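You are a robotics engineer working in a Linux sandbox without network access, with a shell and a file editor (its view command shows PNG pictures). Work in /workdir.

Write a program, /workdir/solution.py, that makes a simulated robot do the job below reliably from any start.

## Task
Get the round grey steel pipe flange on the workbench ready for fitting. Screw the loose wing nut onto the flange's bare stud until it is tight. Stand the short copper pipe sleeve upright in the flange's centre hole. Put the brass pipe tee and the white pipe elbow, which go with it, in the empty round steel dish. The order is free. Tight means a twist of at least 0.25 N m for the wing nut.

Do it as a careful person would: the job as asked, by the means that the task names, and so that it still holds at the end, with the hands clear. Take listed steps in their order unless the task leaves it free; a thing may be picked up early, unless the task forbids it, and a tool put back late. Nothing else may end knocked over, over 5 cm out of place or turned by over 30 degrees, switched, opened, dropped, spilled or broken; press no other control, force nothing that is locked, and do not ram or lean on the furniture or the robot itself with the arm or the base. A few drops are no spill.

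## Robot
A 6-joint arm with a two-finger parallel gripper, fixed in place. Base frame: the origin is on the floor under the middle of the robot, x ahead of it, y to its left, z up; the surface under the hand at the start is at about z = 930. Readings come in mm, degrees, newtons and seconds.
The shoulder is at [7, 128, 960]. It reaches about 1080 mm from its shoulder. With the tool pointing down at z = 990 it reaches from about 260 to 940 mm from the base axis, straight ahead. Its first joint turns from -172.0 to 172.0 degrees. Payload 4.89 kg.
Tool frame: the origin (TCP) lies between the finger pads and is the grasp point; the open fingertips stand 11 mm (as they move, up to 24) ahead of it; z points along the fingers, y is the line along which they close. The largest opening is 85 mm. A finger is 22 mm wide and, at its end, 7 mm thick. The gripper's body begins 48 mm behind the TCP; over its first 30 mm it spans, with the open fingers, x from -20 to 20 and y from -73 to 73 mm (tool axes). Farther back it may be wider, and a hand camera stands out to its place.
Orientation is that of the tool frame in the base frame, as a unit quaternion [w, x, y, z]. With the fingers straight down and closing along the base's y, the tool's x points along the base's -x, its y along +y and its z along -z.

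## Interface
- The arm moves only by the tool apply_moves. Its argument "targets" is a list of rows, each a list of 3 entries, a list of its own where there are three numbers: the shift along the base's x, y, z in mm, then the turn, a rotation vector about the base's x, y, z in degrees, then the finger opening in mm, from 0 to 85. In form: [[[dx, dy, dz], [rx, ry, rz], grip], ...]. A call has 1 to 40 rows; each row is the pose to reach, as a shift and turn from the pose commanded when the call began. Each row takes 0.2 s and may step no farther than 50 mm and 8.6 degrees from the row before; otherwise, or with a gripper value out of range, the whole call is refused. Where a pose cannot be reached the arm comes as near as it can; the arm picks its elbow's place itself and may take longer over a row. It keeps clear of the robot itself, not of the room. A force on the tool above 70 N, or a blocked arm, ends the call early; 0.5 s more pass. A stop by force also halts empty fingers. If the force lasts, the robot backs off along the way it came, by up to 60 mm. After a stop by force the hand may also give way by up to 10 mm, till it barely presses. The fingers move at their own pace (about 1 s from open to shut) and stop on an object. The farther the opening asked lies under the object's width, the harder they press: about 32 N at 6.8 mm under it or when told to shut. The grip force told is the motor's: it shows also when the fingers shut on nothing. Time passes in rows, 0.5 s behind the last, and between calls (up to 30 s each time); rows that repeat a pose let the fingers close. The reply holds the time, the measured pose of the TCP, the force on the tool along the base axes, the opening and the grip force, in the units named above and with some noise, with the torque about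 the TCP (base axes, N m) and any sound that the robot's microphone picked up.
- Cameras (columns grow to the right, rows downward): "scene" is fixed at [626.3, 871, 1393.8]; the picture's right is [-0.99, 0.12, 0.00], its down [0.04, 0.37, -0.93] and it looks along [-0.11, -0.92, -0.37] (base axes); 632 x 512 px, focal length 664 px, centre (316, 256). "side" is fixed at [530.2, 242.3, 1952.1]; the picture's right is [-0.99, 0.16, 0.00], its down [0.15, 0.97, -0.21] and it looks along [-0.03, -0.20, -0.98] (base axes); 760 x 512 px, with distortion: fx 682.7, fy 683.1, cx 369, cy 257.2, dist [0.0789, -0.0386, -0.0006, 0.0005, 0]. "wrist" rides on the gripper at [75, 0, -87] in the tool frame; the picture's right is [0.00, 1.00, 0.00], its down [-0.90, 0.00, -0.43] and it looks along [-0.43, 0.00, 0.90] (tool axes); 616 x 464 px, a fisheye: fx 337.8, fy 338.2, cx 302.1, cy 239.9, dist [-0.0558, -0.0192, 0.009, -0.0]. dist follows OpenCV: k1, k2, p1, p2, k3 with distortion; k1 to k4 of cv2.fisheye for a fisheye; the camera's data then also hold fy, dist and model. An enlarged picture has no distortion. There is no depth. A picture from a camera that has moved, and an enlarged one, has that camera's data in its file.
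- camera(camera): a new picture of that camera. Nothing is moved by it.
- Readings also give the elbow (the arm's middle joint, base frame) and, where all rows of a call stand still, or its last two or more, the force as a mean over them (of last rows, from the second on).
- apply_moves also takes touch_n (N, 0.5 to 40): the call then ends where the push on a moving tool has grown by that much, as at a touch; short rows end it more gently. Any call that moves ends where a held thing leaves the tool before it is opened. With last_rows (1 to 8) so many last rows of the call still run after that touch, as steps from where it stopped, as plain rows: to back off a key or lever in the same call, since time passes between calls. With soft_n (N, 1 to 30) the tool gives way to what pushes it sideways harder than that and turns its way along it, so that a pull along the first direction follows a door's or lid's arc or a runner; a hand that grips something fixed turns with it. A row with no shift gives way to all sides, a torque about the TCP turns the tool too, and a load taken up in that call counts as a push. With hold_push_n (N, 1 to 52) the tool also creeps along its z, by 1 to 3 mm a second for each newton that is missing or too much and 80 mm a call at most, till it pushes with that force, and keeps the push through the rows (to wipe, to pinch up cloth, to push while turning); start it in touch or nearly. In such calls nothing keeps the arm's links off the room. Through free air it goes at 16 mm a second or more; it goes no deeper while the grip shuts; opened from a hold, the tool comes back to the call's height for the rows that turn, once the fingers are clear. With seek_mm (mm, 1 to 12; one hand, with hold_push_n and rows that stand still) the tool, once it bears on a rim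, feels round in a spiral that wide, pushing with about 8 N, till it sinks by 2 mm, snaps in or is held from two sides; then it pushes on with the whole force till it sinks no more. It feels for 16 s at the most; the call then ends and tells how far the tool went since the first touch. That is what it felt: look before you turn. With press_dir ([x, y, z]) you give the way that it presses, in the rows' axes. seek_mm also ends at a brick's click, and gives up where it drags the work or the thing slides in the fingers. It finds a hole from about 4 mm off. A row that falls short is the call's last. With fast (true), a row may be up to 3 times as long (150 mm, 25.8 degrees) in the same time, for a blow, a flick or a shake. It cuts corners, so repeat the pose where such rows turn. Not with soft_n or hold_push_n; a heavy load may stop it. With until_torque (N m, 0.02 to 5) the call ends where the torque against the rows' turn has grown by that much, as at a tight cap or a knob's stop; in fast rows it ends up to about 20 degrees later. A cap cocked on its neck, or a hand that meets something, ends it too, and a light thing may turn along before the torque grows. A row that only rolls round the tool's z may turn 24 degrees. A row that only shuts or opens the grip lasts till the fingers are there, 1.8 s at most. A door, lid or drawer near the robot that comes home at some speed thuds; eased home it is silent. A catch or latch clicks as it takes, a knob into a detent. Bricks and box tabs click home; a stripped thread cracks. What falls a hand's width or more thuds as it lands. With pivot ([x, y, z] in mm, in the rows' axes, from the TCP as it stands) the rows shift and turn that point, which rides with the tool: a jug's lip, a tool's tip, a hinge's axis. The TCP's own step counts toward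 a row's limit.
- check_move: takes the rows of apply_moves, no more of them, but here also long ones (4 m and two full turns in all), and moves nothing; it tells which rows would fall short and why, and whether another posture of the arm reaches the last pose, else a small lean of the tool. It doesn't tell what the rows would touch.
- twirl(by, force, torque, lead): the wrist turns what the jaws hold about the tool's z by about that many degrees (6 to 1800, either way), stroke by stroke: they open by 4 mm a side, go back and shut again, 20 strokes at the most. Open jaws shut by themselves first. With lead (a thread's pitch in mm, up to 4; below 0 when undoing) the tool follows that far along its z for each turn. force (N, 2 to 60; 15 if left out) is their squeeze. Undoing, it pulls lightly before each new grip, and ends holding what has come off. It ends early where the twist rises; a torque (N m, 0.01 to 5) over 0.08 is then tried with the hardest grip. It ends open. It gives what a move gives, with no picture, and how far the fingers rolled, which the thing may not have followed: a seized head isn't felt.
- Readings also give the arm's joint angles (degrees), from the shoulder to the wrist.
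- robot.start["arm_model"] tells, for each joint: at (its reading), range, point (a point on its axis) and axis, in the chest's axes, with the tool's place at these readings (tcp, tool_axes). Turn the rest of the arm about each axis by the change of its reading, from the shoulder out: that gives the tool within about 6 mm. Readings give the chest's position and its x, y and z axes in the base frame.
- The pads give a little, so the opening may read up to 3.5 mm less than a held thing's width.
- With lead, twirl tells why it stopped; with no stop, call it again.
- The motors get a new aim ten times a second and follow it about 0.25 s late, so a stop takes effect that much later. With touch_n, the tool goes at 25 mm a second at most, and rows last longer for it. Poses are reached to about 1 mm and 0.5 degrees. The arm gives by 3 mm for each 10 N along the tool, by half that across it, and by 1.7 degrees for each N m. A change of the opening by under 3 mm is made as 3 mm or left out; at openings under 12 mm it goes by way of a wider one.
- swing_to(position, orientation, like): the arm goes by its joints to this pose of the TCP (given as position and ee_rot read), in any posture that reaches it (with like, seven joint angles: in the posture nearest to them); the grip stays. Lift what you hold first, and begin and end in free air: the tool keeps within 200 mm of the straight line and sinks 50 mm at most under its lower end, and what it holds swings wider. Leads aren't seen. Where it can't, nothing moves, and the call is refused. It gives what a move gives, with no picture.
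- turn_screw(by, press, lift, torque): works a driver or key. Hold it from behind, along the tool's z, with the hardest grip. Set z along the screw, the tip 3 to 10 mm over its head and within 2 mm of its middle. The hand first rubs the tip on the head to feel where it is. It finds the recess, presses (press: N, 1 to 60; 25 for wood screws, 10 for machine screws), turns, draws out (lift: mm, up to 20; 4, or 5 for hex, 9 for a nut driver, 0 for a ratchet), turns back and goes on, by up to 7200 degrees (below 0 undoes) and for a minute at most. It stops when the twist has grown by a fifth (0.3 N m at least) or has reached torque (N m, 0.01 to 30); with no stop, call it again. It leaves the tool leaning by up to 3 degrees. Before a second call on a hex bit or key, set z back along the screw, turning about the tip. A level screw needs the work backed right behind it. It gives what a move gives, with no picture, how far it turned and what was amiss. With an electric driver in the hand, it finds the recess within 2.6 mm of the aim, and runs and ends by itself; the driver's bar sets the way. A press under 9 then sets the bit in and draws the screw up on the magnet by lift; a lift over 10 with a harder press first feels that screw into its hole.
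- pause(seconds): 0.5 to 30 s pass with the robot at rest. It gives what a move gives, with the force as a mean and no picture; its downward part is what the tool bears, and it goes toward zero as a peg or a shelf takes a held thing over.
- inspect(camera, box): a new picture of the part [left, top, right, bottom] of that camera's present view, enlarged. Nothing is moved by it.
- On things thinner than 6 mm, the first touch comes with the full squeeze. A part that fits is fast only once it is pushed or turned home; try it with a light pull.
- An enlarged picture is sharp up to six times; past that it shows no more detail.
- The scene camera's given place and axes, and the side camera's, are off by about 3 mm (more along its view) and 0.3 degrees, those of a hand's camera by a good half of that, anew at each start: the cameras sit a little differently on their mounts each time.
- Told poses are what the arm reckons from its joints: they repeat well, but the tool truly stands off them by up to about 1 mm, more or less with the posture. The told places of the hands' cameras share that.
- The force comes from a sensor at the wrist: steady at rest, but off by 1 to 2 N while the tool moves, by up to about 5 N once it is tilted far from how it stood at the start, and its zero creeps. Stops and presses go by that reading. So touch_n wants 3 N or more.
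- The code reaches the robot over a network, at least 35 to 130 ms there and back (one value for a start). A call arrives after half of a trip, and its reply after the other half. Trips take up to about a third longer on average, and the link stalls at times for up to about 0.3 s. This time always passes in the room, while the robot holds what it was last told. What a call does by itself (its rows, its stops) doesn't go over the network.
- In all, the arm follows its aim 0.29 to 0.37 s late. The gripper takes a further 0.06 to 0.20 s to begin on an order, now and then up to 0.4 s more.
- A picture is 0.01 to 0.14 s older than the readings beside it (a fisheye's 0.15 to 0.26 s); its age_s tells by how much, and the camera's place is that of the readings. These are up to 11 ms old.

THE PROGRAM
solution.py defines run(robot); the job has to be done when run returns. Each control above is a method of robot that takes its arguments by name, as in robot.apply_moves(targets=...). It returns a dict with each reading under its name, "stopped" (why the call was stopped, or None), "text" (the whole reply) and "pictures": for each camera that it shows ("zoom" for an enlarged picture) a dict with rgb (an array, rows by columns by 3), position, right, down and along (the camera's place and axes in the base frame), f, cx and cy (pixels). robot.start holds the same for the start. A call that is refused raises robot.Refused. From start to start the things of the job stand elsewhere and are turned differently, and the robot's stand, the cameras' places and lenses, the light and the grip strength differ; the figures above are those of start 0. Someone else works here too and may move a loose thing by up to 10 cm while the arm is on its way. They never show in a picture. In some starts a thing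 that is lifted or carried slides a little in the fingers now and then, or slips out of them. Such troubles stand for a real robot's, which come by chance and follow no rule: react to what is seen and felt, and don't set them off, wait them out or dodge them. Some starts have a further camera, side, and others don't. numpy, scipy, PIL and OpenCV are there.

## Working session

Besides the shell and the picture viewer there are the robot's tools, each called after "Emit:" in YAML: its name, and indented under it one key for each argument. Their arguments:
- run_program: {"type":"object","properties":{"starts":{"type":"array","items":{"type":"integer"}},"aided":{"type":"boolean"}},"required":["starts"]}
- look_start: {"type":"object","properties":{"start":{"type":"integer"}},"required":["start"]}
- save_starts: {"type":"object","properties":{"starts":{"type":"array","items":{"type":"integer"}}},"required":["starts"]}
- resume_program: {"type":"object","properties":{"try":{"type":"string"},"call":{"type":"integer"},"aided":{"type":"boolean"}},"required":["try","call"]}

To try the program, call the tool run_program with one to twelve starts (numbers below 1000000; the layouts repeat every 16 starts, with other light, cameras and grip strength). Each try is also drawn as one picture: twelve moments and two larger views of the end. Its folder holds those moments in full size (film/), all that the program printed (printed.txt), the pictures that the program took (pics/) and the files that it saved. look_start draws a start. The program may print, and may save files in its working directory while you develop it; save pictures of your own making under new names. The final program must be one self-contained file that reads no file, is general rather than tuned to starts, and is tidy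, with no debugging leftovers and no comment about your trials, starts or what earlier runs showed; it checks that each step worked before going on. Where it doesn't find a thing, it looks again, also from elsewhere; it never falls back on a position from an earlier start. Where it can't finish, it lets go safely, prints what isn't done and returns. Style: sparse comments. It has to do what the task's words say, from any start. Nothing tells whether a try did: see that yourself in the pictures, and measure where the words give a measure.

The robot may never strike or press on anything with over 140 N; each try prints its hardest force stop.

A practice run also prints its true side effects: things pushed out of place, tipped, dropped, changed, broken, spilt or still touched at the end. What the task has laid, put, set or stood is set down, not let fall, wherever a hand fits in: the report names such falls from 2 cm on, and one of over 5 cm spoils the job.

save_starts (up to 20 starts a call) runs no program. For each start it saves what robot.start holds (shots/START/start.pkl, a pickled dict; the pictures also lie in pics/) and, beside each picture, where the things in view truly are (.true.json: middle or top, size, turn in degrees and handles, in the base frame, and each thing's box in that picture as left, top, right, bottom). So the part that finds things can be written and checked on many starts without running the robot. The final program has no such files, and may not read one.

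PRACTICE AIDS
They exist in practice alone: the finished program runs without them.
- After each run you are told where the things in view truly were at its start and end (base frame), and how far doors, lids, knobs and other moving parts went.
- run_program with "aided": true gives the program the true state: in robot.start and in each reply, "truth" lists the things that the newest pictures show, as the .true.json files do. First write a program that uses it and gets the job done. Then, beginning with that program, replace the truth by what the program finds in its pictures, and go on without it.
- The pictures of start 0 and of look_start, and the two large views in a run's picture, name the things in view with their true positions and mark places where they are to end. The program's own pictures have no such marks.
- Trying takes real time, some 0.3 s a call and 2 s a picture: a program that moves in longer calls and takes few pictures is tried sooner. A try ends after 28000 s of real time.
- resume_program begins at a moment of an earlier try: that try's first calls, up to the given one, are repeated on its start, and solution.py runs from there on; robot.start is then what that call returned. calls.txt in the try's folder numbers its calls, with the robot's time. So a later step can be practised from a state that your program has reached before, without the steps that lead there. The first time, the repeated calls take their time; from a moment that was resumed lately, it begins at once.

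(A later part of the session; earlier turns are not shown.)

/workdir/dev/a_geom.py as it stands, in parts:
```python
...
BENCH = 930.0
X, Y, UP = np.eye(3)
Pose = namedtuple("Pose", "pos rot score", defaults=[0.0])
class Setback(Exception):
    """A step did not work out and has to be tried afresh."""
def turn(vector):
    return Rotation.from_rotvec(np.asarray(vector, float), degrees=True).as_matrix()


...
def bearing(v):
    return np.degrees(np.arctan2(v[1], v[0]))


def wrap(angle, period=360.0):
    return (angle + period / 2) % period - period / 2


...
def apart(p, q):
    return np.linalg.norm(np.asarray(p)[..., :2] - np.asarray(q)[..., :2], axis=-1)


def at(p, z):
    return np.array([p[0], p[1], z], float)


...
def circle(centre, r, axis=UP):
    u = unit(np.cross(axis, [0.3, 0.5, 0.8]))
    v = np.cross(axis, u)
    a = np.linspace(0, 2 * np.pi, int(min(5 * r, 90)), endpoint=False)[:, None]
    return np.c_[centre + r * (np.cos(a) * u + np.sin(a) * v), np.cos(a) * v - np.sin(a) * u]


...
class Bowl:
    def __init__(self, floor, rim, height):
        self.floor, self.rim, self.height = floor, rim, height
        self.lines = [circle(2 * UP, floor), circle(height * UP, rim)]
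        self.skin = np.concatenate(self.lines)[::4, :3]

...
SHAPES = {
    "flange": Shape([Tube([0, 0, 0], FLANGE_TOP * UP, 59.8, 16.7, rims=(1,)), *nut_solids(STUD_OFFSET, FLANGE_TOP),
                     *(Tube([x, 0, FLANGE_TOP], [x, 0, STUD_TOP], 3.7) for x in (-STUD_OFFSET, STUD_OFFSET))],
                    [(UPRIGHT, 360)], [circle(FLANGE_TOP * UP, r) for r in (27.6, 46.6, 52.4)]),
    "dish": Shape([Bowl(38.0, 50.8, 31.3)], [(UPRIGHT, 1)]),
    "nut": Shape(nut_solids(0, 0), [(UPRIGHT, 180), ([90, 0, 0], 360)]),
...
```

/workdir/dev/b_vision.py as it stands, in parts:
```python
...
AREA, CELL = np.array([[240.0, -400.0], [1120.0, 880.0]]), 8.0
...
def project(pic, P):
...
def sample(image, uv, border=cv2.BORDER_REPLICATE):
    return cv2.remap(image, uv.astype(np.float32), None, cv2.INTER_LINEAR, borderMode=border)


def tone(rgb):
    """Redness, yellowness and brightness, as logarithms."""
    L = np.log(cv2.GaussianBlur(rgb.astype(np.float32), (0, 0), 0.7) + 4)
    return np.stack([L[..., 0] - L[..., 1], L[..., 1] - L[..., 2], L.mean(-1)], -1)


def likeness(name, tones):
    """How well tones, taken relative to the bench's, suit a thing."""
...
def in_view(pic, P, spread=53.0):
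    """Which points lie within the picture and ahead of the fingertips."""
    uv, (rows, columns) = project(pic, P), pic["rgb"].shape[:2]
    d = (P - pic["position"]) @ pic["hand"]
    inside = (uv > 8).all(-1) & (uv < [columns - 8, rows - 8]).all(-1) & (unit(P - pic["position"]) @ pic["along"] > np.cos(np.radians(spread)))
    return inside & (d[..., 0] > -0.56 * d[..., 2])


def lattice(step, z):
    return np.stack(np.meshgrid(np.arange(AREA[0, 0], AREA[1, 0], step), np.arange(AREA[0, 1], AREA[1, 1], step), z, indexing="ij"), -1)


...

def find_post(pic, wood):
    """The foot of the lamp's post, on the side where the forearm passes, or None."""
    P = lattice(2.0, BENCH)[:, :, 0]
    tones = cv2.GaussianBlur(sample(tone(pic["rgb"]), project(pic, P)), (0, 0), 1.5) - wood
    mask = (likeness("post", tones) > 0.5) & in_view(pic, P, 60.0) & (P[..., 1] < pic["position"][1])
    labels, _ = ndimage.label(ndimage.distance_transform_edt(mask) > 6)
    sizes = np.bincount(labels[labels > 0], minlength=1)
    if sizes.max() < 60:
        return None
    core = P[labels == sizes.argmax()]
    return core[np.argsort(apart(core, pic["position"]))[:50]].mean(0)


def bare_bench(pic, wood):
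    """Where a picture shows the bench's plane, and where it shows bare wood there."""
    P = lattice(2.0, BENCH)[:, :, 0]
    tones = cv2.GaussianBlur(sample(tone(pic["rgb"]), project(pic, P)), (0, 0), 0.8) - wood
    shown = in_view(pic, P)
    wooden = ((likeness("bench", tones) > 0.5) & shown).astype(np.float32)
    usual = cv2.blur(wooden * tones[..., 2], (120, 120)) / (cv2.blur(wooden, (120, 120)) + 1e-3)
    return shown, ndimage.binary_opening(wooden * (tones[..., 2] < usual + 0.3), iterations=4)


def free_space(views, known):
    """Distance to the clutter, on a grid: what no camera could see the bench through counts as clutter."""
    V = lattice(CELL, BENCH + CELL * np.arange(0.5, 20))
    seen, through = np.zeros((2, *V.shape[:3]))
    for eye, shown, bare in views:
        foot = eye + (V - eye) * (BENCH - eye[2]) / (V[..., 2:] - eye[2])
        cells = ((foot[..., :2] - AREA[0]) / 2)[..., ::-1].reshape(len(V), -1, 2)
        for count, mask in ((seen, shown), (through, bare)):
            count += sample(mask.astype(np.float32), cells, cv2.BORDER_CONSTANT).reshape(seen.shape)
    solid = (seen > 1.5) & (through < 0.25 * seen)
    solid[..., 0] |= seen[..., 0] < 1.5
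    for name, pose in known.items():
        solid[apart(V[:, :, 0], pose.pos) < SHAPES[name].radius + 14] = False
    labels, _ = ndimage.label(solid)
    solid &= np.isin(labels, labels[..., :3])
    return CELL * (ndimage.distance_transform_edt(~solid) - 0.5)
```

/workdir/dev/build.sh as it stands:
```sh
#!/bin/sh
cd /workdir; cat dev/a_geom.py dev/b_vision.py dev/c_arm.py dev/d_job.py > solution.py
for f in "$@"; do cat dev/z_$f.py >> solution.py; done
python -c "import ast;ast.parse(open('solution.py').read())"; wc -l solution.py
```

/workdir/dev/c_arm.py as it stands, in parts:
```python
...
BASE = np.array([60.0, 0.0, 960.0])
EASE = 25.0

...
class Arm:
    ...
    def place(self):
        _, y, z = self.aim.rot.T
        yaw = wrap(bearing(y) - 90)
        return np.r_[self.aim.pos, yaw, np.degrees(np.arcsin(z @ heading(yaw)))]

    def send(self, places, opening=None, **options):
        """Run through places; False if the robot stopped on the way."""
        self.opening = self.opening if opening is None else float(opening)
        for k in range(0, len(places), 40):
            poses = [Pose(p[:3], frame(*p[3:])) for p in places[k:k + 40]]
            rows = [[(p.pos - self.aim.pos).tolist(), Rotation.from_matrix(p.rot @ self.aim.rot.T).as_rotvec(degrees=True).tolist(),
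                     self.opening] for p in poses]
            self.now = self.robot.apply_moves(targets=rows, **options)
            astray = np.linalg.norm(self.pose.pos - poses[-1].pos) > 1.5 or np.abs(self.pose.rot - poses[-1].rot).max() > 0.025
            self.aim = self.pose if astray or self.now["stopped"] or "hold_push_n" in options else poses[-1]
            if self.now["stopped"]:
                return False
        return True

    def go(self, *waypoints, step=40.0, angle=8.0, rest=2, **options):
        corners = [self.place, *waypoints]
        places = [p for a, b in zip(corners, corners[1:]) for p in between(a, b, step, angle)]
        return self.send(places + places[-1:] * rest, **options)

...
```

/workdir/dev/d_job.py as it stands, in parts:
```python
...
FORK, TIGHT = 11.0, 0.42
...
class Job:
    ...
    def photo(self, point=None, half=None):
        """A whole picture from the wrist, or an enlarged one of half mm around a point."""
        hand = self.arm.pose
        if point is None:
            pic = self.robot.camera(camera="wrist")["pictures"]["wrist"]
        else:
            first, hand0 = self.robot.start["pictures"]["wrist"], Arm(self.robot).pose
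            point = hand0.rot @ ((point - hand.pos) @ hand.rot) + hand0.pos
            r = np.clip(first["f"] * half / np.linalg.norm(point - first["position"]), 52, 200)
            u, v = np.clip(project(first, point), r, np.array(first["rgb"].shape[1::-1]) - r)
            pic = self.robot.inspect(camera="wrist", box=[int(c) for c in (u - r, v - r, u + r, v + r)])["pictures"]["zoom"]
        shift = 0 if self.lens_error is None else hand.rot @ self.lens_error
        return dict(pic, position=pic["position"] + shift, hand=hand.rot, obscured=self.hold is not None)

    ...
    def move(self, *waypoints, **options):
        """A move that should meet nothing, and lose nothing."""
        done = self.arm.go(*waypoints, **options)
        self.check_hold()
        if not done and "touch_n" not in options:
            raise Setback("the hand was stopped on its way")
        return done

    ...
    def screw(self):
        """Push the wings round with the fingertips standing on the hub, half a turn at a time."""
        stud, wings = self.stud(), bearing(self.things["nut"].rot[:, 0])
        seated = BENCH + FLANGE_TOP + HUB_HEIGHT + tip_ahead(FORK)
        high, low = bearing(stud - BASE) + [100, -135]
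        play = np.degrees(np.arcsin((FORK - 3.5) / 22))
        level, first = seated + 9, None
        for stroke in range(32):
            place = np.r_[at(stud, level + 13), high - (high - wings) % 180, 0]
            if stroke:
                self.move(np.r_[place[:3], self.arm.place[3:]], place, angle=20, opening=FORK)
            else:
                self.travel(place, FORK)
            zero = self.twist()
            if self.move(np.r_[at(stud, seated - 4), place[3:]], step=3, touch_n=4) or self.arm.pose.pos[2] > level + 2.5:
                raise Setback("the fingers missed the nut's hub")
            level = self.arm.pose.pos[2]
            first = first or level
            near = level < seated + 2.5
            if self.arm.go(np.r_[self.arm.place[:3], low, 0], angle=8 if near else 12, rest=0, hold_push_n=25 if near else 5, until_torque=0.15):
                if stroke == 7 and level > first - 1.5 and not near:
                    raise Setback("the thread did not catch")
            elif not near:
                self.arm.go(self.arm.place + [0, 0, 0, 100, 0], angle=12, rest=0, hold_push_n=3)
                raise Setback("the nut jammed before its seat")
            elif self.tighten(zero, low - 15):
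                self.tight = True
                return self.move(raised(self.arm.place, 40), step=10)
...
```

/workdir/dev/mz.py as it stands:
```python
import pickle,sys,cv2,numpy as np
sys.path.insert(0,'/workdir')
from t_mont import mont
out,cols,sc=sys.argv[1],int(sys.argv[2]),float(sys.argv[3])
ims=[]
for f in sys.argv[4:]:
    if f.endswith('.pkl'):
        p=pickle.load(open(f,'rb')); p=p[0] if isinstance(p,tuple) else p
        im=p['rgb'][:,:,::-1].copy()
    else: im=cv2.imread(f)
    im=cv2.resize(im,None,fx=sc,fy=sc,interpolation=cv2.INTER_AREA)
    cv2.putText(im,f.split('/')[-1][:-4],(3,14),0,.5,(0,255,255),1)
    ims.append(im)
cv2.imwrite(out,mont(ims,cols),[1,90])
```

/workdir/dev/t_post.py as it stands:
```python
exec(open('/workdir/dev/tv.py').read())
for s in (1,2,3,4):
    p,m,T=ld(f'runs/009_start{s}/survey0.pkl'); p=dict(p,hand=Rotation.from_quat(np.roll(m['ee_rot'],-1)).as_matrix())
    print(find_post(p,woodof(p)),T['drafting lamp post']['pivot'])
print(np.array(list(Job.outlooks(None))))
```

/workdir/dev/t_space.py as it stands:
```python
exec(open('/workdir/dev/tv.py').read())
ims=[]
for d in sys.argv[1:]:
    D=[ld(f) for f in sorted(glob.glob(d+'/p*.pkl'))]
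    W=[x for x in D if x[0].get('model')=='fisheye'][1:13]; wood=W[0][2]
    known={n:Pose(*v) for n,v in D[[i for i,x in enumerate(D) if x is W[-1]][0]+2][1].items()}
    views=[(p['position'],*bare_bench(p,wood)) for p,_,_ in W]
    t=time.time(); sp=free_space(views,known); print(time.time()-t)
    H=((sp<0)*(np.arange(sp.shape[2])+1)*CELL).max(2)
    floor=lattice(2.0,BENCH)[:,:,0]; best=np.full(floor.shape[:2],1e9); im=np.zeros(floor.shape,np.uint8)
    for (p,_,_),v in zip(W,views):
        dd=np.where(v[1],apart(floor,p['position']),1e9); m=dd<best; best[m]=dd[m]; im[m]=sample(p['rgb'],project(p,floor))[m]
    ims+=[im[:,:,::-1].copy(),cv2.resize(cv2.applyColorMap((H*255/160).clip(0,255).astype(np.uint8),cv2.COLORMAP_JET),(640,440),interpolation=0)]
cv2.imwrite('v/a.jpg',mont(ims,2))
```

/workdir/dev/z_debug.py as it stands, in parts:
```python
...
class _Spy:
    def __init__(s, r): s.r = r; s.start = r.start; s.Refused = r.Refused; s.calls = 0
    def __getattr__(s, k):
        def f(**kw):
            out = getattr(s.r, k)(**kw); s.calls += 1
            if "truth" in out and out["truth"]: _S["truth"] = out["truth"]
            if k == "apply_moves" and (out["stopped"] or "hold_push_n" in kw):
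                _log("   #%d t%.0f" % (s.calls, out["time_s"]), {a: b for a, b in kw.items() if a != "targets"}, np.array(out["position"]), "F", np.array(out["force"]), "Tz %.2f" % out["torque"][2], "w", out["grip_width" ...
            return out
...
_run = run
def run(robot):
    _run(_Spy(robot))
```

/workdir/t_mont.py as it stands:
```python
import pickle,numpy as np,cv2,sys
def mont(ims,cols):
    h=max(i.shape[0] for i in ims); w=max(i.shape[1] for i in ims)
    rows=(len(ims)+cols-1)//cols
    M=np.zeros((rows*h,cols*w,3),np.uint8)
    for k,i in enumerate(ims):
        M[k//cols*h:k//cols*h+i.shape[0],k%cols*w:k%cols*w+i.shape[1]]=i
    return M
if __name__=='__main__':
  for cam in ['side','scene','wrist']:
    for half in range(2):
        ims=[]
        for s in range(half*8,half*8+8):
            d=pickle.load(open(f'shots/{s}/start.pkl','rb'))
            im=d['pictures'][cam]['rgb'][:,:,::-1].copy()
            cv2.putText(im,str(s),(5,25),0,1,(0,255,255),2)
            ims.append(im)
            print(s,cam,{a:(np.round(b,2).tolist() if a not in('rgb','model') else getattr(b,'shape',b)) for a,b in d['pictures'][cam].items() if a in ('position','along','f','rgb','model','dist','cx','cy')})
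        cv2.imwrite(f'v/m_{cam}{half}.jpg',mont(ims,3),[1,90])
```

View /workdir/v/a.jpg

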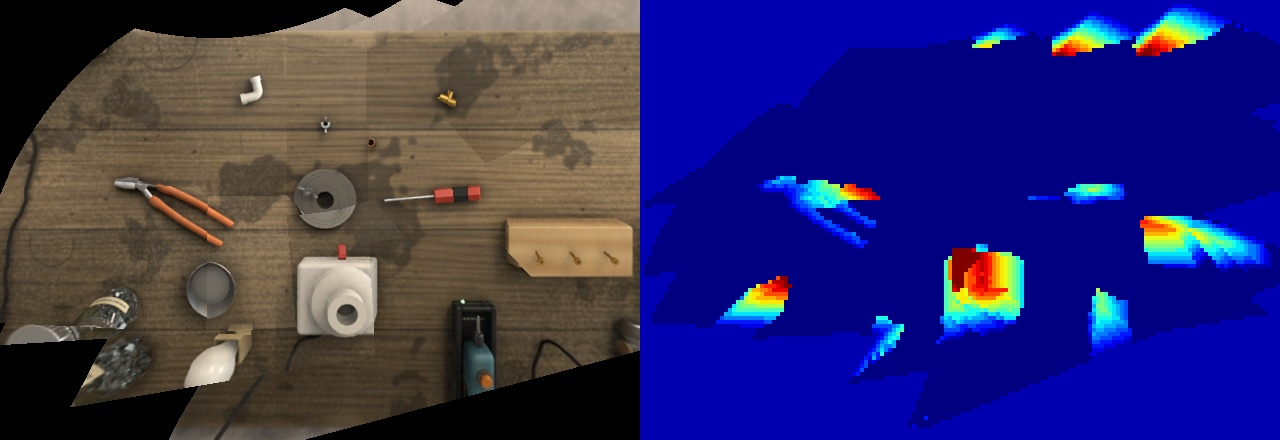

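```bash
cd /workdir && python - <<'E'
s=open('dev/a_geom.py').read()
s=s.replace("self.skin = np.concatenate(self.lines)[::4, :3]","self.skin = np.concatenate(self.lines + [circle(0 * UP, floor)])[::4, :3]")
open('dev/a_geom.py','w').write(s)
s=open('dev/b_vision.py').read()
s=s.replace('''    """Which points lie within the picture and ahead of the fingertips."""''','''    """Which points show in a picture, ahead of the fingertips or between wide open fingers."""''')
s=s.replace('''    return inside & (d[..., 0] > -0.56 * d[..., 2])''','''    gap = pic.get("open", False) & (np.abs(d[..., 1]) < -0.42 * d[..., 0]) & (d[..., 0] > -1.1 * d[..., 2])
    return inside & (gap | (d[..., 0] > -0.56 * d[..., 2]))''')
a=s.index("def find_post"); b=s.index("def bare_bench")
s=s[:a]+'''def find_post(pic, wood):
    """The foot of the lamp's post, on the side where the forearm passes, or None."""
    P = lattice(2.0, BENCH + 30)[:, :, 0]
    tones = cv2.GaussianBlur(sample(tone(pic["rgb"]), project(pic, P)), (0, 0), 1.5) - wood
    mask = (likeness("post", tones) > 0.5) & in_view(pic, P, 60.0) & (P[..., 1] < pic["position"][1])
    labels, _ = ndimage.label(ndimage.binary_opening(ndimage.binary_closing(mask, iterations=3), iterations=6))
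    sizes = np.bincount(labels[labels > 0], minlength=1)
    if sizes.max() < 400:
        return None
    post = P[labels == sizes.argmax()]
    return post[np.argsort(apart(post, pic["position"]))[:300]].mean(0)


'''+s[b:]
a=s.index("def free_space")
s=s[:a]+'''def free_space(views, known):
    """Distance to the clutter, on a grid: what the bench could seldom be seen through counts as clutter."""
    P, V = lattice(2.0, BENCH)[:, :, 0], lattice(CELL, BENCH + CELL * np.arange(0.5, 20))
    outline = cv2.convexHull(cv2.findNonZero(np.uint8(sum(np.uint8(bare) for _, _, bare in views) > 1)))
    bench = ndimage.binary_erosion(cv2.fillConvexPoly(np.zeros(P.shape[:2], np.uint8), outline, 1), iterations=4)
    telling = bench & np.all([apart(P, pose.pos) > SHAPES[name].radius + 20 for name, pose in known.items()], 0)
    seen, through = np.zeros((2, *V.shape[:3]))
    for eye, shown, bare in views:
        foot = eye + (V - eye) * (BENCH - eye[2]) / (V[..., 2:] - eye[2])
        cells = ((foot[..., :2] - AREA[0]) / 2)[..., ::-1].reshape(len(V), -1, 2)
        for count, mask in ((seen, shown & telling), (through, bare)):
            count += sample(mask.astype(np.float32), cells, cv2.BORDER_CONSTANT).reshape(seen.shape)
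    solid = (seen > 1.5) & (through < 0.25 * seen)
    solid[..., 0] |= ~bench[::4, ::4]
    for name, pose in known.items():
        solid[apart(V[:, :, 0], pose.pos) < SHAPES[name].radius + 14] = False
    labels, _ = ndimage.label(solid)
    solid &= np.isin(labels, labels[..., :3])
    return CELL * (ndimage.distance_transform_edt(~solid) - 0.5)
'''
open('dev/b_vision.py','w').write(s)
s=open('dev/d_job.py').read()
s=s.replace("hand=hand.rot, obscured=self.hold is not None)","hand=hand.rot, open=self.arm.opening > 80, obscured=self.hold is not None)")
open('dev/d_job.py','w').write(s)
s=open('dev/t_space.py').read()
s=s.replace("    views=[","    for x in W: x[0]['open']=True\n    print(find_post(D[0][0],wood))\n    views=[")
open('dev/t_space.py','w').write(s)
E
python dev/t_post.py | head -4; python dev/t_space.py runs/012_start3; dev/build.sh debug
```

```text
[ 379.91 -201.13  960.  ] [375.0, -220.0, 930.0]
[ 389.81 -241.81  960.  ] [425.0, -270.0, 930.0]
[ 338.84 -218.5   960.  ] [325.0, -220.0, 930.0]
[ 420.74 -200.    960.  ] [425.0, -220.0, 930.0]
[ 323.26 -203.76  960.  ]
0.33664774894714355
1097 solution.py
```

View /workdir/v/a.jpg

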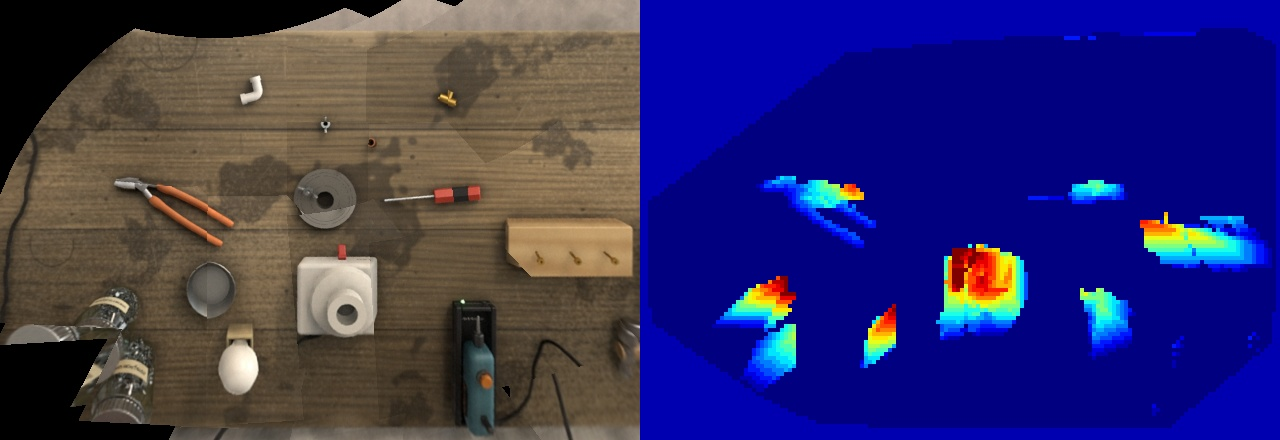

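Emit:
run_program:
  starts: [3]
  aided: true

```text
start 3: the program ran to its end; ended at 781 s after 325 calls; force stops 0; side effects: none; picture: runs/013_start3/film.png
truly, at the start (base frame, mm): steel flange middle [637.0, 249.0, 950.0], turned -120.0 degrees; copper coupling middle [527.0, 345.0, 940.0], turned -98.0 degrees; plastic elbow middle [421.0, 103.0, 940.0], turned 105.0 degrees; parts dish middle [810.0, 20.0, 946.0], turned -180.0 degrees; brass tee middle [435.0, 496.0, 938.0], turned 70.0 degrees; wing nut middle [490.0, 250.0, 940.0], turned -180.0 degrees
truly, at the end (base frame, mm): steel flange middle [637.0, 252.0, 950.0], turned -116.0 degrees; copper coupling middle [637.0, 252.0, 940.0], turned -48.0 degrees; plastic elbow middle [809.0, 1.0, 944.0], turned 136.0 degrees; parts dish middle [810.0, 20.0, 946.0], turned -180.0 degrees; brass tee middle [801.0, 37.0, 945.0], turned 124.0 degrees; bulb tester switch middle [738.0, 280.0, 958.0], turned to -0.0 degrees (shut 0.0, open 50.0); wing nut middle [653.0, 284.0, 956.0], turned -104.0 degrees; wing nut middle [621.0, 220.0, 955.0], turned -116.0 degrees; bulb tester middle [810.0, 280.0, 986.0], turned -90.0 degrees; bulb tester cord middle [919.0, 206.0, 1012.0]; light bulb middle [910.0, 80.0, 989.0], turned 180.0 degrees; cross-head screwdriver middle [630.0, 460.0, 942.0], turned -85.0 degrees; bulb stand middle [910.0, 80.0, 952.0], turned -180.0 degrees; water pump pliers middle [649.0, -51.0, 938.0], turned -120.0 degrees; cordless screwdriver bit middle [891.0, 540.0, 964.0], turned to -0.0 degrees (shut 0.0, open 360.0); cordless screwdriver trigger middle [940.0, 540.0, 992.0], slid to -0.0 (shut 0.0, open 4.0)
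truly, parts that move: drafting lamp post turns from -60 (shut) to 60 (open) degrees: 0 at the start, 0 to 0 on the way, 0 at the end; drafting lamp switch turns from 0 (shut) to 50 (open) degrees: -0 at the start, -0 to -0 on the way, -0 at the end; bulb tester switch turns from 0 (shut) to 50 (open) degrees: -0 at the start, -0 to -0 on the way, -0 at the end; right wood screw slides from 0 (shut) to 20 (open) mm: 0 at the start, 0 to 0 on the way, 0 at the end; middle wood screw slides from 0 (shut) to 20 (open) mm: 0 at the start, 0 to 0 on the way, 0 at the end; left wood screw slides from 0 (shut) to 20 (open) mm: 0 at the start, 0 to 0 on the way, 0 at the end; cordless screwdriver bit turns from 0 (shut) to 360 (open) degrees: -0 at the start, -0 to -0 on the way, -0 at the end; cordless screwdriver trigger slides from 0 (shut) to 4 (open) mm: -0 at the start, -0 to -0 on the way, -0 at the end
Setback: the hand was stopped on its way.
Setback: the hand was stopped on its way.
Setback: the hand was stopped on its way.
Setback: the hand was stopped on its way.
Setback: the hand was stopped on its way.
Setback: the hand was stopped on its way.
Setback: the hand was stopped on its way.
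Setback: the hand was stopped on its way.
All done.
```

```bash
cd /workdir
sed -n '/slip_nut_on/,$p' runs/013_start3/log.txt | cut -c1-230 | head -48; grep -n "stopped" runs/013_start3/calls.txt | head -3 | cut -c1-300
```

```text
#80 t147 slip_nut_on
#80 t147 pick nut
  grasp (array([489.6, 250.1, 956.7,  -0.1,   0. ]), 16.0, 0) 0.0s
  id p036 nut OK [489.6 250.3 930. ] yaw 180 up 1.0 s 0.65 c 0.75 err [-0.4  0.3] tilt 0
  id p037 flange OK [636.8 249.2 930. ] yaw -120 up 1.0 s 0.77 c 0.95 err [-0.2  0.2] tilt 0
  slide p038 [-0.2  0.4 26.6] pitch 0.0 s 0.52 err [-0.4  0.9 -9.8] tilt 0
   #91 t164 {'touch_n': 4} [654.9 280.2 979.2] F [-0.2 -0.3  0.1] Tz 0.00 w 15.5 stopped in row 9: the force on the tool changed by as much as was aske 
#91 t164 let_go
  id p039 nut OK [654.7 280.3 953. ] yaw 60 up 1.0 s 0.57 c 0.98 err [-0.3  0.3] tilt 0
  id p040 flange OK [636.7 248.9 930. ] yaw -120 up 1.0 s 0.71 c 0.94 err [-0.3 -0.1] tilt 0
  id p041 nut OK [654.4 280.4 953. ] yaw 60 up 1.0 s 0.56 c 0.98 err [-0.6  0.4] tilt 0
  id p042 flange OK [636.7 249.1 930. ] yaw -120 up 1.0 s 0.72 c 0.94 err [-0.3  0.1] tilt 0
#101 t179 screw
   #103 t186 {'touch_n': 4} [654.  280.5 988. ] F [-0.3 -0.5  0.8] Tz 0.00 w 10.7 stopped in row 8: the force on the tool changed by as much as was aske 
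   #104 t190 {'hold_push_n': 5, 'until_torque': 0.15} [654.6 280.  987.2] F [-1.2  0.1  4.5] Tz 0.04 w 11.5  
   #106 t195 {'touch_n': 4} [654.5 280.7 987.6] F [-0.2 -0.3  1.1] Tz 0.00 w 10.7 stopped in row 6: the force on the tool changed by as much as was aske 
   #107 t199 {'hold_push_n': 5, 'until_torque': 0.15} [654.5 280.2 986.8] F [-0.8  0.1  5.1] Tz 0.04 w 11.5  
   #109 t204 {'touch_n': 4} [654.6 280.1 986.9] F [-0.2  0.   1.2] Tz -0.01 w 10.7 stopped in row 7: the force on the tool changed by as much as was aske 
   #110 t209 {'hold_push_n': 5, 'until_torque': 0.15} [654.4 280.4 986.1] F [-1.  -0.8  4.8] Tz 0.02 w 11.5  
   #112 t214 {'touch_n': 4} [654.8 280.5 986.4] F [-0.3 -0.6  1.3] Tz 0.00 w 10.7 stopped in row 7: the force on the tool changed by as much as was aske 
   #113 t218 {'hold_push_n': 5, 'until_torque': 0.15} [654.5 280.7 985.7] F [-1.  -0.3  4.4] Tz 0.02 w 11.5  
   #115 t224 {'touch_n': 4} [654.6 280.3 985.8] F [-0.3 -0.2  1.2] Tz -0.01 w 10.7 stopped in row 6: the force on the tool changed by as much as was aske 
   #116 t228 {'hold_push_n': 5, 'until_torque': 0.15} [654.6 280.8 985.1] F [-0.4  1.9  4.6] Tz 0.03 w 11.5  
   #118 t233 {'touch_n': 4} [654.8 280.3 985. ] F [ 0.  -0.8  1.1] Tz -0.01 w 10.7 stopped in row 7: the force on the tool changed by as much as was aske 
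   #119 t237 {'hold_push_n': 5, 'until_torque': 0.15} [654.3 280.7 984.4] F [-0.8  0.1  6.3] Tz 0.02 w 11.5  
   #121 t242 {'touch_n': 4} [655.4 280.1 984.5] F [-0.3  0.   1.2] Tz -0.01 w 10.7 stopped in row 7: the force on the tool changed by as much as was aske 
   #122 t247 {'hold_push_n': 5, 'until_torque': 0.15} [654.2 280.3 984. ] F [-1.1 -0.9  4.9] Tz 0.01 w 12.0  
   #124 t252 {'touch_n': 4} [654.8 280.7 984. ] F [0.1 0.  0.9] Tz -0.01 w 10.7 stopped in row 7: the force on the tool changed by as much as was aske 
   #125 t256 {'hold_push_n': 5, 'until_torque': 0.15} [654.6 280.5 983.2] F [-1.1 -0.8  5.6] Tz 0.03 w 11.5  
   #127 t262 {'touch_n': 4} [654.7 280.2 983.3] F [-0.4 -0.4  1.2] Tz -0.01 w 10.7 stopped in row 7: the force on the tool changed by as much as was aske 
   #128 t266 {'hold_push_n': 5, 'until_torque': 0.15} [654.6 280.2 982.6] F [-0.4 -1.   5.1] Tz 0.02 w 11.5  
   #130 t271 {'touch_n': 4} [654.9 280.9 982.9] F [ 0.4 -0.5  1.3] Tz -0.01 w 10.7 stopped in row 6: the force on the tool changed by as much as was aske 
   #131 t277 {'hold_push_n': 25, 'until_torque': 0.15} [654.1 279.6 982.1] F [-6.  -4.5 25.6] Tz 0.02 w 7.6  
   #132 t279 {} [654.5 280.7 984.1] F [-2.6 -0.5 -0.1] Tz -0.06 w 11.1 stopped in row 6: the held thing left the tool; the commanded pose is  
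  !! screw the hand was stopped on its way
  id p043 nut OK [654.8 280.4 945. ] yaw 135 up 1.0 s 0.53 c 1.00 err [-0.2  0.4] tilt 0
  id p044 flange OK [636.6 249.2 930. ] yaw -120 up 1.0 s 0.72 c 0.93 err [-0.4  0.2] tilt 0
  id p045 nut OK [654.9 280.4 945. ] yaw 135 up 1.0 s 0.54 c 1.00 err [-0.1  0.4] tilt 0
  id p046 flange OK [636.5 249.2 930. ] yaw -120 up 1.0 s 0.72 c 0.93 err [-0.5  0.2] tilt 0
#141 t292 screw
   #143 t298 {'touch_n': 4} [654.5 280.3 982.2] F [0.  0.1 1.2] Tz -0.01 w 10.5 stopped in row 9: the force on the tool changed by as much as was aske 
   #144 t301 {'hold_push_n': 25, 'until_torque': 0.15} [655.  280.2 981.7] F [-5.1 -1.  24.9] Tz -0.02 w 11.5  
   #146 t306 {'touch_n': 4} [654.2 280.4 982.6] F [ 0.7 -0.3  1.4] Tz -0.04 w 10.7 stopped in row 3: the force on the tool changed by as much as was aske 
   #147 t313 {'hold_push_n': 25, 'until_torque': 0.15} [654.  280.6 981.8] F [-3.5 -0.2 22.8] Tz 0.02 w 11.1  
   #149 t317 {'touch_n': 4} [654.3 280.7 982.6] F [ 0.5 -0.2  1.4] Tz -0.03 w 10.7 stopped in row 3: the force on the tool changed by as much as was aske 
   #150 t324 {'hold_push_n': 25, 'until_torque': 0.15} [654.2 280.3 981.7] F [-4.4 -1.2 24.7] Tz 0.01 w 11.5  
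   #152 t328 {'touch_n': 4} [654.4 281.1 982.7] F [-0.1  0.3  0.8] Tz -0.02 w 10.7 stopped in row 3: the force on the tool changed by as much as was aske 
   #153 t335 {'hold_push_n': 25, 'until_torque': 0.15} [654.3 279.4 981.7] F [-3.8 -4.7 25.2] Tz 0.03 w 11.1  
```

```bash
cd /workdir && sed -n '/slip_nut_on/,$p' runs/013_start3/log.txt | tail -n +49 | grep -v "  id " | sed 's/stopped in row/SR/; s/the force on the tool changed.*/touch/; s/hold_push_n/hp/; s/until_torque/ut/' | cut -c1-125 | grep -v touch_n | head -70; python dev/mz.py v/a.jpg 3 0.8 runs/013_start3/p04[13].pkl runs/013_start3/p035.pkl
```

```text
   #156 t348 {'hp': 25, 'ut': 0.15} [653.9 279.9 982.1] F [-6.7 -6.  25.7] Tz 0.01 w 7.6  
   #157 t349 {} [654.8 281.4 983.6] F [-1.2 -2.3 -0.1] Tz -0.06 w 10.1 SR 6: the held thing left the tool; the commanded pose
  !! screw the hand was stopped on its way
#166 t362 screw
   #169 t371 {'hp': 25, 'ut': 0.15} [655.  280.4 981.9] F [-2.4 -2.3 25.4] Tz 0.04 w 11.1  
   #172 t382 {'hp': 25, 'ut': 0.15} [654.5 281.  981.8] F [-4.9 -2.6 24.8] Tz 0.02 w 11.5  
   #175 t393 {'hp': 25, 'ut': 0.15} [654.3 280.9 981.7] F [-5.  -3.4 24.6] Tz 0.02 w 11.5  
   #178 t407 {'hp': 25, 'ut': 0.15} [654.1 280.9 981.8] F [-5.6 -4.1 25.7] Tz 0.03 w 7.6  
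   #181 t417 {'hp': 5, 'ut': 0.15} [655.5 281.7 982.1] F [-0.3 -0.3  4.1] Tz 0.03 w 7.6  
   #182 t419 {} [655.3 281.3 993.9] F [ 0.3  0.4 -0.1] Tz -0.01 w 10.5 SR 4: the held thing left the tool; the commanded pose
  !! screw the hand was stopped on its way
#191 t432 screw
   #194 t446 {'hp': 25, 'ut': 0.15} [654.5 281.7 981.3] F [-3.2 -1.6 24.2] Tz 0.05 w 11.1  
   #197 t456 {'hp': 25, 'ut': 0.15} [654.5 281.7 981.2] F [-5.  -3.7 25. ] Tz 0.02 w 11.5  
   #200 t467 {'hp': 25, 'ut': 0.15} [654.5 281.8 981.5] F [-5.5 -3.2 27. ] Tz 0.03 w 7.6  
   #201 t470 {} [655.1 282.5 982. ] F [ 0.4 -0.6 -0.2] Tz -0.05 w 11.1 SR 9: the held thing left the tool; the commanded pose
  !! screw the hand was stopped on its way
#210 t482 screw
   #213 t492 {'hp': 25, 'ut': 0.15} [654.6 282.2 981.4] F [-4.  -1.9 24.7] Tz 0.03 w 11.1  
   #216 t502 {'hp': 25, 'ut': 0.15} [654.3 282.2 981.3] F [-3.2 -0.8 25.1] Tz 0.03 w 11.5  
   #219 t513 {'hp': 25, 'ut': 0.15} [654.3 282.4 981. ] F [-4.  -1.6 24.9] Tz 0.04 w 11.5  
   #222 t524 {'hp': 25, 'ut': 0.15} [654.6 282.6 981.1] F [-1.7  0.8 24.4] Tz 0.02 w 11.1  
   #225 t535 {'hp': 25, 'ut': 0.15} [653.4 282.2 981.1] F [-2.8  1.4 24.9] Tz 0.03 w 11.1  
   #228 t547 {'hp': 25, 'ut': 0.15} [653.5 281.8 981.5] F [-7.5 -0.7 27. ] Tz -0.02 w 7.6  
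   #229 t550 {} [655.5 282.  981.9] F [0.7 0.3 0.2] Tz -0.05 w 11.1 SR 7: the held thing left the tool; the commanded pose is
  !! screw the hand was stopped on its way
#238 t562 screw
   #241 t571 {'hp': 25, 'ut': 0.15} [654.3 282.1 981.3] F [-2.  -3.6 24.6] Tz 0.02 w 10.7  
   #244 t582 {'hp': 25, 'ut': 0.15} [652.9 283.2 981.2] F [-2.4 -2.1 25.3] Tz -0.03 w 7.6  
   #245 t584 {} [653.5 283.4 983. ] F [1.  0.3 0.1] Tz -0.05 w 12.0 SR 9: the held thing left the tool; the commanded pose is
  !! screw the hand was stopped on its way
#254 t597 screw
   #257 t607 {'hp': 25, 'ut': 0.15} [653.1 283.2 981.1] F [-1.  -1.8 23.3] Tz 0.02 w 10.7  
   #260 t618 {'hp': 25, 'ut': 0.15} [652.8 283.  981.2] F [-4.4 -3.6 23.5] Tz 0.04 w 11.1  
   #263 t630 {'hp': 25, 'ut': 0.15} [652.6 283.4 981.1] F [-4.9 -3.  26.1] Tz 0.04 w 11.5  
   #266 t643 {'hp': 25, 'ut': 0.15} [652.4 283.1 981.2] F [-5.  -3.7 25.4] Tz 0.03 w 11.5  
   #269 t654 {'hp': 25, 'ut': 0.15} [652.4 282.8 980.9] F [-4.9 -2.8 25. ] Tz 0.04 w 11.1  
   #272 t665 {'hp': 25, 'ut': 0.15} [652.9 282.7 980.9] F [-2.5 -4.  25.7] Tz 0.03 w 11.5  
   #275 t677 {'hp': 25, 'ut': 0.15} [652.2 282.6 981.4] F [-6.5 -6.1 25.5] Tz 0.04 w 7.6  
   #276 t679 {} [652.7 285.4 983.9] F [-0.1 -0.9  0.5] Tz -0.04 w 11.1 SR 5: the held thing left the tool; the commanded pose
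  !! screw the hand was stopped on its way
#285 t692 screw
   #288 t707 {'hp': 25, 'ut': 0.15} [653.3 283.7 980.6] F [-4.1 -4.  24.6] Tz 0.11 w 11.1  
   #291 t722 {'hp': 25, 'ut': 0.15} [652.9 284.5 980.9] F [ 0.1 -2.2  4.5] Tz 0.01 w 10.5 SR 26: the torque grew by the amoun
#291 t722 tighten
   #292 t723 {'hp': 28.0} [653.  284.2 980.6] F [-3.7 -1.  27.1] Tz 0.11 w 11.1  
   #293 t725 {'hp': 28.0} [652.9 284.  980.5] F [-4.3 -1.4 27.2] Tz 0.17 w 11.5  
   #294 t726 {'hp': 28.0} [652.9 284.  980.5] F [-4.5 -0.8 28.7] Tz 0.20 w 12.0  
   #295 t727 {'hp': 28.0} [652.7 284.1 980.5] F [-5.3 -3.1 27.2] Tz 0.24 w 12.4  
   #296 t729 {'hp': 28.0} [652.4 284.1 980.5] F [-4.4 -0.6 29.7] Tz 0.27 w 12.4  
   #297 t730 {'hp': 28.0} [652.5 284.1 980.5] F [-4.5 -0.4 28.9] Tz 0.33 w 12.4  
   #298 t734 {'hp': 28.0} [652.7 284.4 980.5] F [-3.7 -1.4 28.2] Tz 0.14 w 11.5  
   #299 t736 {'hp': 28.0} [653.  284.5 980.3] F [-3.8 -1.7 28.4] Tz 0.23 w 15.1  
   #300 t738 {'hp': 28.0} [653.2 284.7 980.6] F [-3.5 -0.7 27.7] Tz 0.10 w 10.5  
   #301 t740 {'hp': 28.0} [653.2 284.9 980.6] F [-2.6  1.6 26.8] Tz -0.03 w 10.5  
   #302 t741 {} [ 652.6  284.7 1005.5] F [ 0.7  0.1 -0.3] Tz -0.03 w 11.1 SR 4: the held thing left the tool; the commanded p
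  !! screw the hand was stopped on its way
#305 t747 seat sleeve
#309 t753 pick sleeve
  grasp (array([526.4, 345.1, 966.2,   3.9,   0. ]), 16.0, 0) 0.2s
  slide p076 [-0.8  0.7 25.8] pitch 0.2 s 0.62 err [-0.3  0.7  0.2] tilt 0
#320 t771 let_go
```

```bash
cd /workdir && grep -E "#(291|29[6-9]|30[0-2]) " runs/013_start3/log.txt | cut -c1-250 | grep -v "^#"; sed -n '297,300p' runs/013_start3/calls.txt | cut -c1-400; sed -n '99,102p' runs/013_start3/calls.txt | cut -c1-100
python - <<'E'
s=open('dev/c_arm.py').read()
old=s[s.index("            astray = "):s.index("            if self.now[\"stopped\"]:\n                return False")]
new='''            pose, self.aim = self.pose, poses[-1]
            if "hold_push_n" in options and "seek_mm" not in options and not self.now["stopped"]:
                self.aim = self.aim._replace(pos=at(self.aim.pos, pose.pos[2] - GIVE * self.now["force"][2]))
            elif self.now["stopped"] or np.linalg.norm(pose.pos - self.aim.pos) > 1.2 or np.abs(pose.rot - self.aim.rot).max() > 0.025:
                self.aim = pose
'''
s=s.replace(old,new).replace("EASE = 25.0","EASE, GIVE = 25.0, 0.3")
open('dev/c_arm.py','w').write(s)
s=open('dev/z_debug.py').read()
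s=s.replace("s.Refused = r.Refused; s.calls = 0","""s.Refused = r.Refused; s.calls = 0
    def fix(s):
        if "position" not in s.start or "wrist" not in s.start.get("pictures", {}):
            s.start = dict(s.r.pause(seconds=0.5)); s.start["pictures"] = s.r.camera(camera="wrist")["pictures"]
        return s""").replace("_run(_Spy(robot))","_run(_Spy(robot).fix())")
s=s.replace('''(out["stopped"] or "")[:70]''','''(out["stopped"] or "").replace("stopped in row", "R").replace("the force on the tool changed by as much", "touch|").split("|")[0][:50], "yaw %.0f" % wrap(bearing(Rotation.from_quat(np.roll(out["ee_rot"], -1)).as_matrix()[:, 1]) - 90)''')
s=s.replace('''{a: b for a, b in kw.items() if a != "targets"}''','''" ".join("%s=%s" % (a[:4], b) for a, b in kw.items() if a != "targets")''')
open('dev/z_debug.py','w').write(s)
E
```

```text
   #291 t722 {'hold_push_n': 25, 'until_torque': 0.15} [652.9 284.5 980.9] F [ 0.1 -2.2  4.5] Tz 0.01 w 10.5 stopped in row 26: the torque grew by the amount asked; the commanded  
   #296 t729 {'hold_push_n': 28.0} [652.4 284.1 980.5] F [-4.4 -0.6 29.7] Tz 0.27 w 12.4  
   #297 t730 {'hold_push_n': 28.0} [652.5 284.1 980.5] F [-4.5 -0.4 28.9] Tz 0.33 w 12.4  
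   #298 t734 {'hold_push_n': 28.0} [652.7 284.4 980.5] F [-3.7 -1.4 28.2] Tz 0.14 w 11.5  
   #299 t736 {'hold_push_n': 28.0} [653.  284.5 980.3] F [-3.8 -1.7 28.4] Tz 0.23 w 15.1  
   #300 t738 {'hold_push_n': 28.0} [653.2 284.7 980.6] F [-3.5 -0.7 27.7] Tz 0.10 w 10.5  
   #301 t740 {'hold_push_n': 28.0} [653.2 284.9 980.6] F [-2.6  1.6 26.8] Tz -0.03 w 10.5  
   #302 t741 {} [ 652.6  284.7 1005.5] F [ 0.7  0.1 -0.3] Tz -0.03 w 11.1 stopped in row 4: the held thing left the tool; the commanded pose is  
297 730.1 s apply_moves
298 733.8 s apply_moves
299 736.0 s apply_moves
300 738.1 s apply_moves
99 176.3 s inspect
100 178.9 s apply_moves
101 179.0 s inspect
102 183.4 s apply_moves
```

```bash
cd /workdir && python - <<'E'
s=open('dev/d_job.py').read()
s=s.replace('''                self.move(np.r_[place[:3], self.arm.place[3:]], place, angle=20, opening=FORK)
''','''                self.arm.go(np.r_[place[:3], self.arm.place[3:]], rest=0)
                self.move(place, angle=20)
''')
s=s.replace("hold_push_n=25 if near else 5, until_torque=0.15","hold_push_n=12 if near else 5, until_torque=0.12")
open('dev/d_job.py','w').write(s)
E
cat > dev/z_test.py <<'E'


def run(robot):
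    job = Job(_Spy(robot).fix())
    job.wood = np.array([0.15, 0.26, 4.5]); job.lens_error = np.array([0.4, -0.8, 0.7])
    job.things["flange"] = Pose(np.array([636.7, 249.1, 930]), turn(-120 * UP))
    job.things["nut"] = Pose(np.array([654.6, 280.3, 953]), turn(60 * UP))
    def stop(zero, limit):
        print("seated at call", job.robot.calls, job.arm.place); raise Setback("x")
    job.tighten = stop
    try: job.screw()
    except Setback as e: print(e)
    print("".join(l for l in open("log.txt").readlines()[-9:]))
E
dev/build.sh debug test
```

```text
1118 solution.py
```

Emit:
resume_program:
  try: "013_start3"
  call: 101
  aided: true

```text
start 3: the program ran to its end; ended at 324 s after 53 calls; force stops 0; side effects: wing nut is still touched; picture: runs/014_start3/film.png
truly, at the start (base frame, mm): steel flange middle [637.0, 249.0, 950.0], turned -120.0 degrees; copper coupling middle [527.0, 345.0, 940.0], turned -98.0 degrees; plastic elbow middle [421.0, 103.0, 940.0], turned 105.0 degrees; parts dish middle [810.0, 20.0, 946.0], turned -180.0 degrees; brass tee middle [435.0, 496.0, 938.0], turned 70.0 degrees; wing nut middle [490.0, 250.0, 940.0], turned -180.0 degrees
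truly, at the end (base frame, mm): steel flange middle [637.0, 249.0, 950.0], turned -120.0 degrees; copper coupling middle [527.0, 345.0, 940.0], turned -98.0 degrees; plastic elbow middle [809.0, 1.0, 944.0], turned 136.0 degrees; parts dish middle [810.0, 20.0, 946.0], turned -180.0 degrees; brass tee middle [801.0, 37.0, 945.0], turned 124.0 degrees; wing nut middle [655.0, 280.0, 956.0], turned -99.0 degrees; wing nut middle [619.0, 218.0, 955.0], turned -120.0 degrees; bulb tester switch middle [738.0, 280.0, 958.0], turned to -0.0 degrees (shut 0.0, open 50.0); bulb tester middle [810.0, 280.0, 986.0], turned -90.0 degrees; cross-head screwdriver middle [630.0, 460.0, 942.0], turned -85.0 degrees; bulb tester cord middle [919.0, 206.0, 1012.0]; water pump pliers middle [649.0, -51.0, 938.0], turned -120.0 degrees; light bulb middle [910.0, 80.0, 989.0], turned 180.0 degrees; bulb stand middle [910.0, 80.0, 952.0], turned -180.0 degrees; cordless screwdriver bit middle [891.0, 540.0, 964.0], turned to -0.0 degrees (shut 0.0, open 360.0); right wood screw middle [720.0, 660.0, 975.0], slid to 0.0 (shut 0.0, open 20.0)
truly, parts that move: drafting lamp post turns from -60 (shut) to 60 (open) degrees: 0 at the start, 0 to 0 on the way, 0 at the end; drafting lamp switch turns from 0 (shut) to 50 (open) degrees: -0 at the start, -0 to -0 on the way, -0 at the end; bulb tester switch turns from 0 (shut) to 50 (open) degrees: -0 at the start, -0 to -0 on the way, -0 at the end; right wood screw slides from 0 (shut) to 20 (open) mm: 0 at the start, 0 to 0 on the way, 0 at the end; middle wood screw slides from 0 (shut) to 20 (open) mm: 0 at the start, 0 to 0 on the way, 0 at the end; cordless screwdriver bit turns from 0 (shut) to 360 (open) degrees: -0 at the start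, -0 to -0 on the way, -0 at the end; cordless screwdriver trigger slides from 0 (shut) to 4 (open) mm: -0 at the start, -0 to -0 on the way, -0 at the end; cordless screwdriver direction switch turns from 0 (shut) to 50 (open) degrees: -0 at the start, -0 to -0 on the way, -0 at the end
seated at call 51 [654.3 279.3 981.   62.9   0.1]
x
   #38 t286 touc=4 [654.6 280.3 982.9] F [-0.1 -0.5  0.9] Tz 0.00 w 10.7 R 7: touch yaw 90 
   #39 t292 hold=12 unti=0.12 [654.7 280.2 982.1] F [-2.6 -1.  12.5] Tz 0.03 w 11.5  yaw -110 
   #42 t298 touc=4 [654.8 280.4 982.2] F [-0.1  0.   0.8] Tz -0.01 w 10.7 R 7: touch yaw 90 
   #43 t304 hold=12 unti=0.12 [654.5 280.3 981.4] F [-1.4 -0.9 10.7] Tz 0.01 w 11.5  yaw -110 
   #46 t310 touc=4 [654.9 280.  981.8] F [-0.3 -0.5  1.1] Tz 0.00 w 10.7 R 7: touch yaw 90 
   #47 t316 hold=12 unti=0.12 [654.6 280.1 980.8] F [-1.1 -0.6 10.8] Tz 0.04 w 11.5  yaw -110 
   #50 t323 touc=4 [654.9 280.1 980.8] F [ 0.2 -0.1  0.8] Tz -0.03 w 10.7 R 8: touch yaw 90 
   #51 t324 hold=12 unti=0.12 [654.3 279.3 981. ] F [0.1 0.6 1.6] Tz -0.01 w 11.1 R 5: the torque grew by the amount asked; the comm yaw 63 
  !! screw x
```

```bash
cd /workdir && tail -n 3 runs/014_start3/calls.txt; cat > dev/z_test.py <<'E'


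def run(robot):
    job = Job(_Spy(robot).fix()); arm = job.arm; arm.opening = 11.0
    def show(tag):
        n = arm.now
        print(tag, "t%.1f" % n["time_s"], arm.pose.pos, "yaw %.1f" % wrap(bearing(arm.pose.rot[:, 1]) - 90), np.array(n["force"]), "Tz %.2f" % n["torque"][2], "w", n["grip_width"], n["grasp_force"], (n["stopped"] or "")[:34], [l for l in n["text"].split("\n") if "sound" in l] or "")
    for torque in (0.38,):
        arm.send([arm.place] * 3, hold_push_n=25); show("push")
        for rep in range(2):
            arm.go(arm.place - [0, 0, 0, 60, 0], angle=2, rest=0, hold_push_n=25, until_torque=torque); show("turn")
            print(arm.now["text"].replace("\n", "|")[:260] if rep == 0 else "")
            arm.send([arm.place] * 3, hold_push_n=25); show("push")
    T = [o for o in robot.camera(camera="wrist")["truth"] if o["name"] in ("steel flange", "wing nut")]; print([(o["centre"], o["yaw"]) for o in T])
    out = []
    for k in range(22):
        arm.send([arm.place + [0, 0, 0, 4, 0]] * 3, hold_push_n=25); out.append("%.2f/%.0f" % (arm.now["torque"][2], arm.now["grip_width"]))
    print(*out)
E
dev/build.sh debug test
```

```text
152 320.4 s apply_moves
153 322.6 s apply_moves
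154 324.3 s apply_moves
1123 solution.py
```

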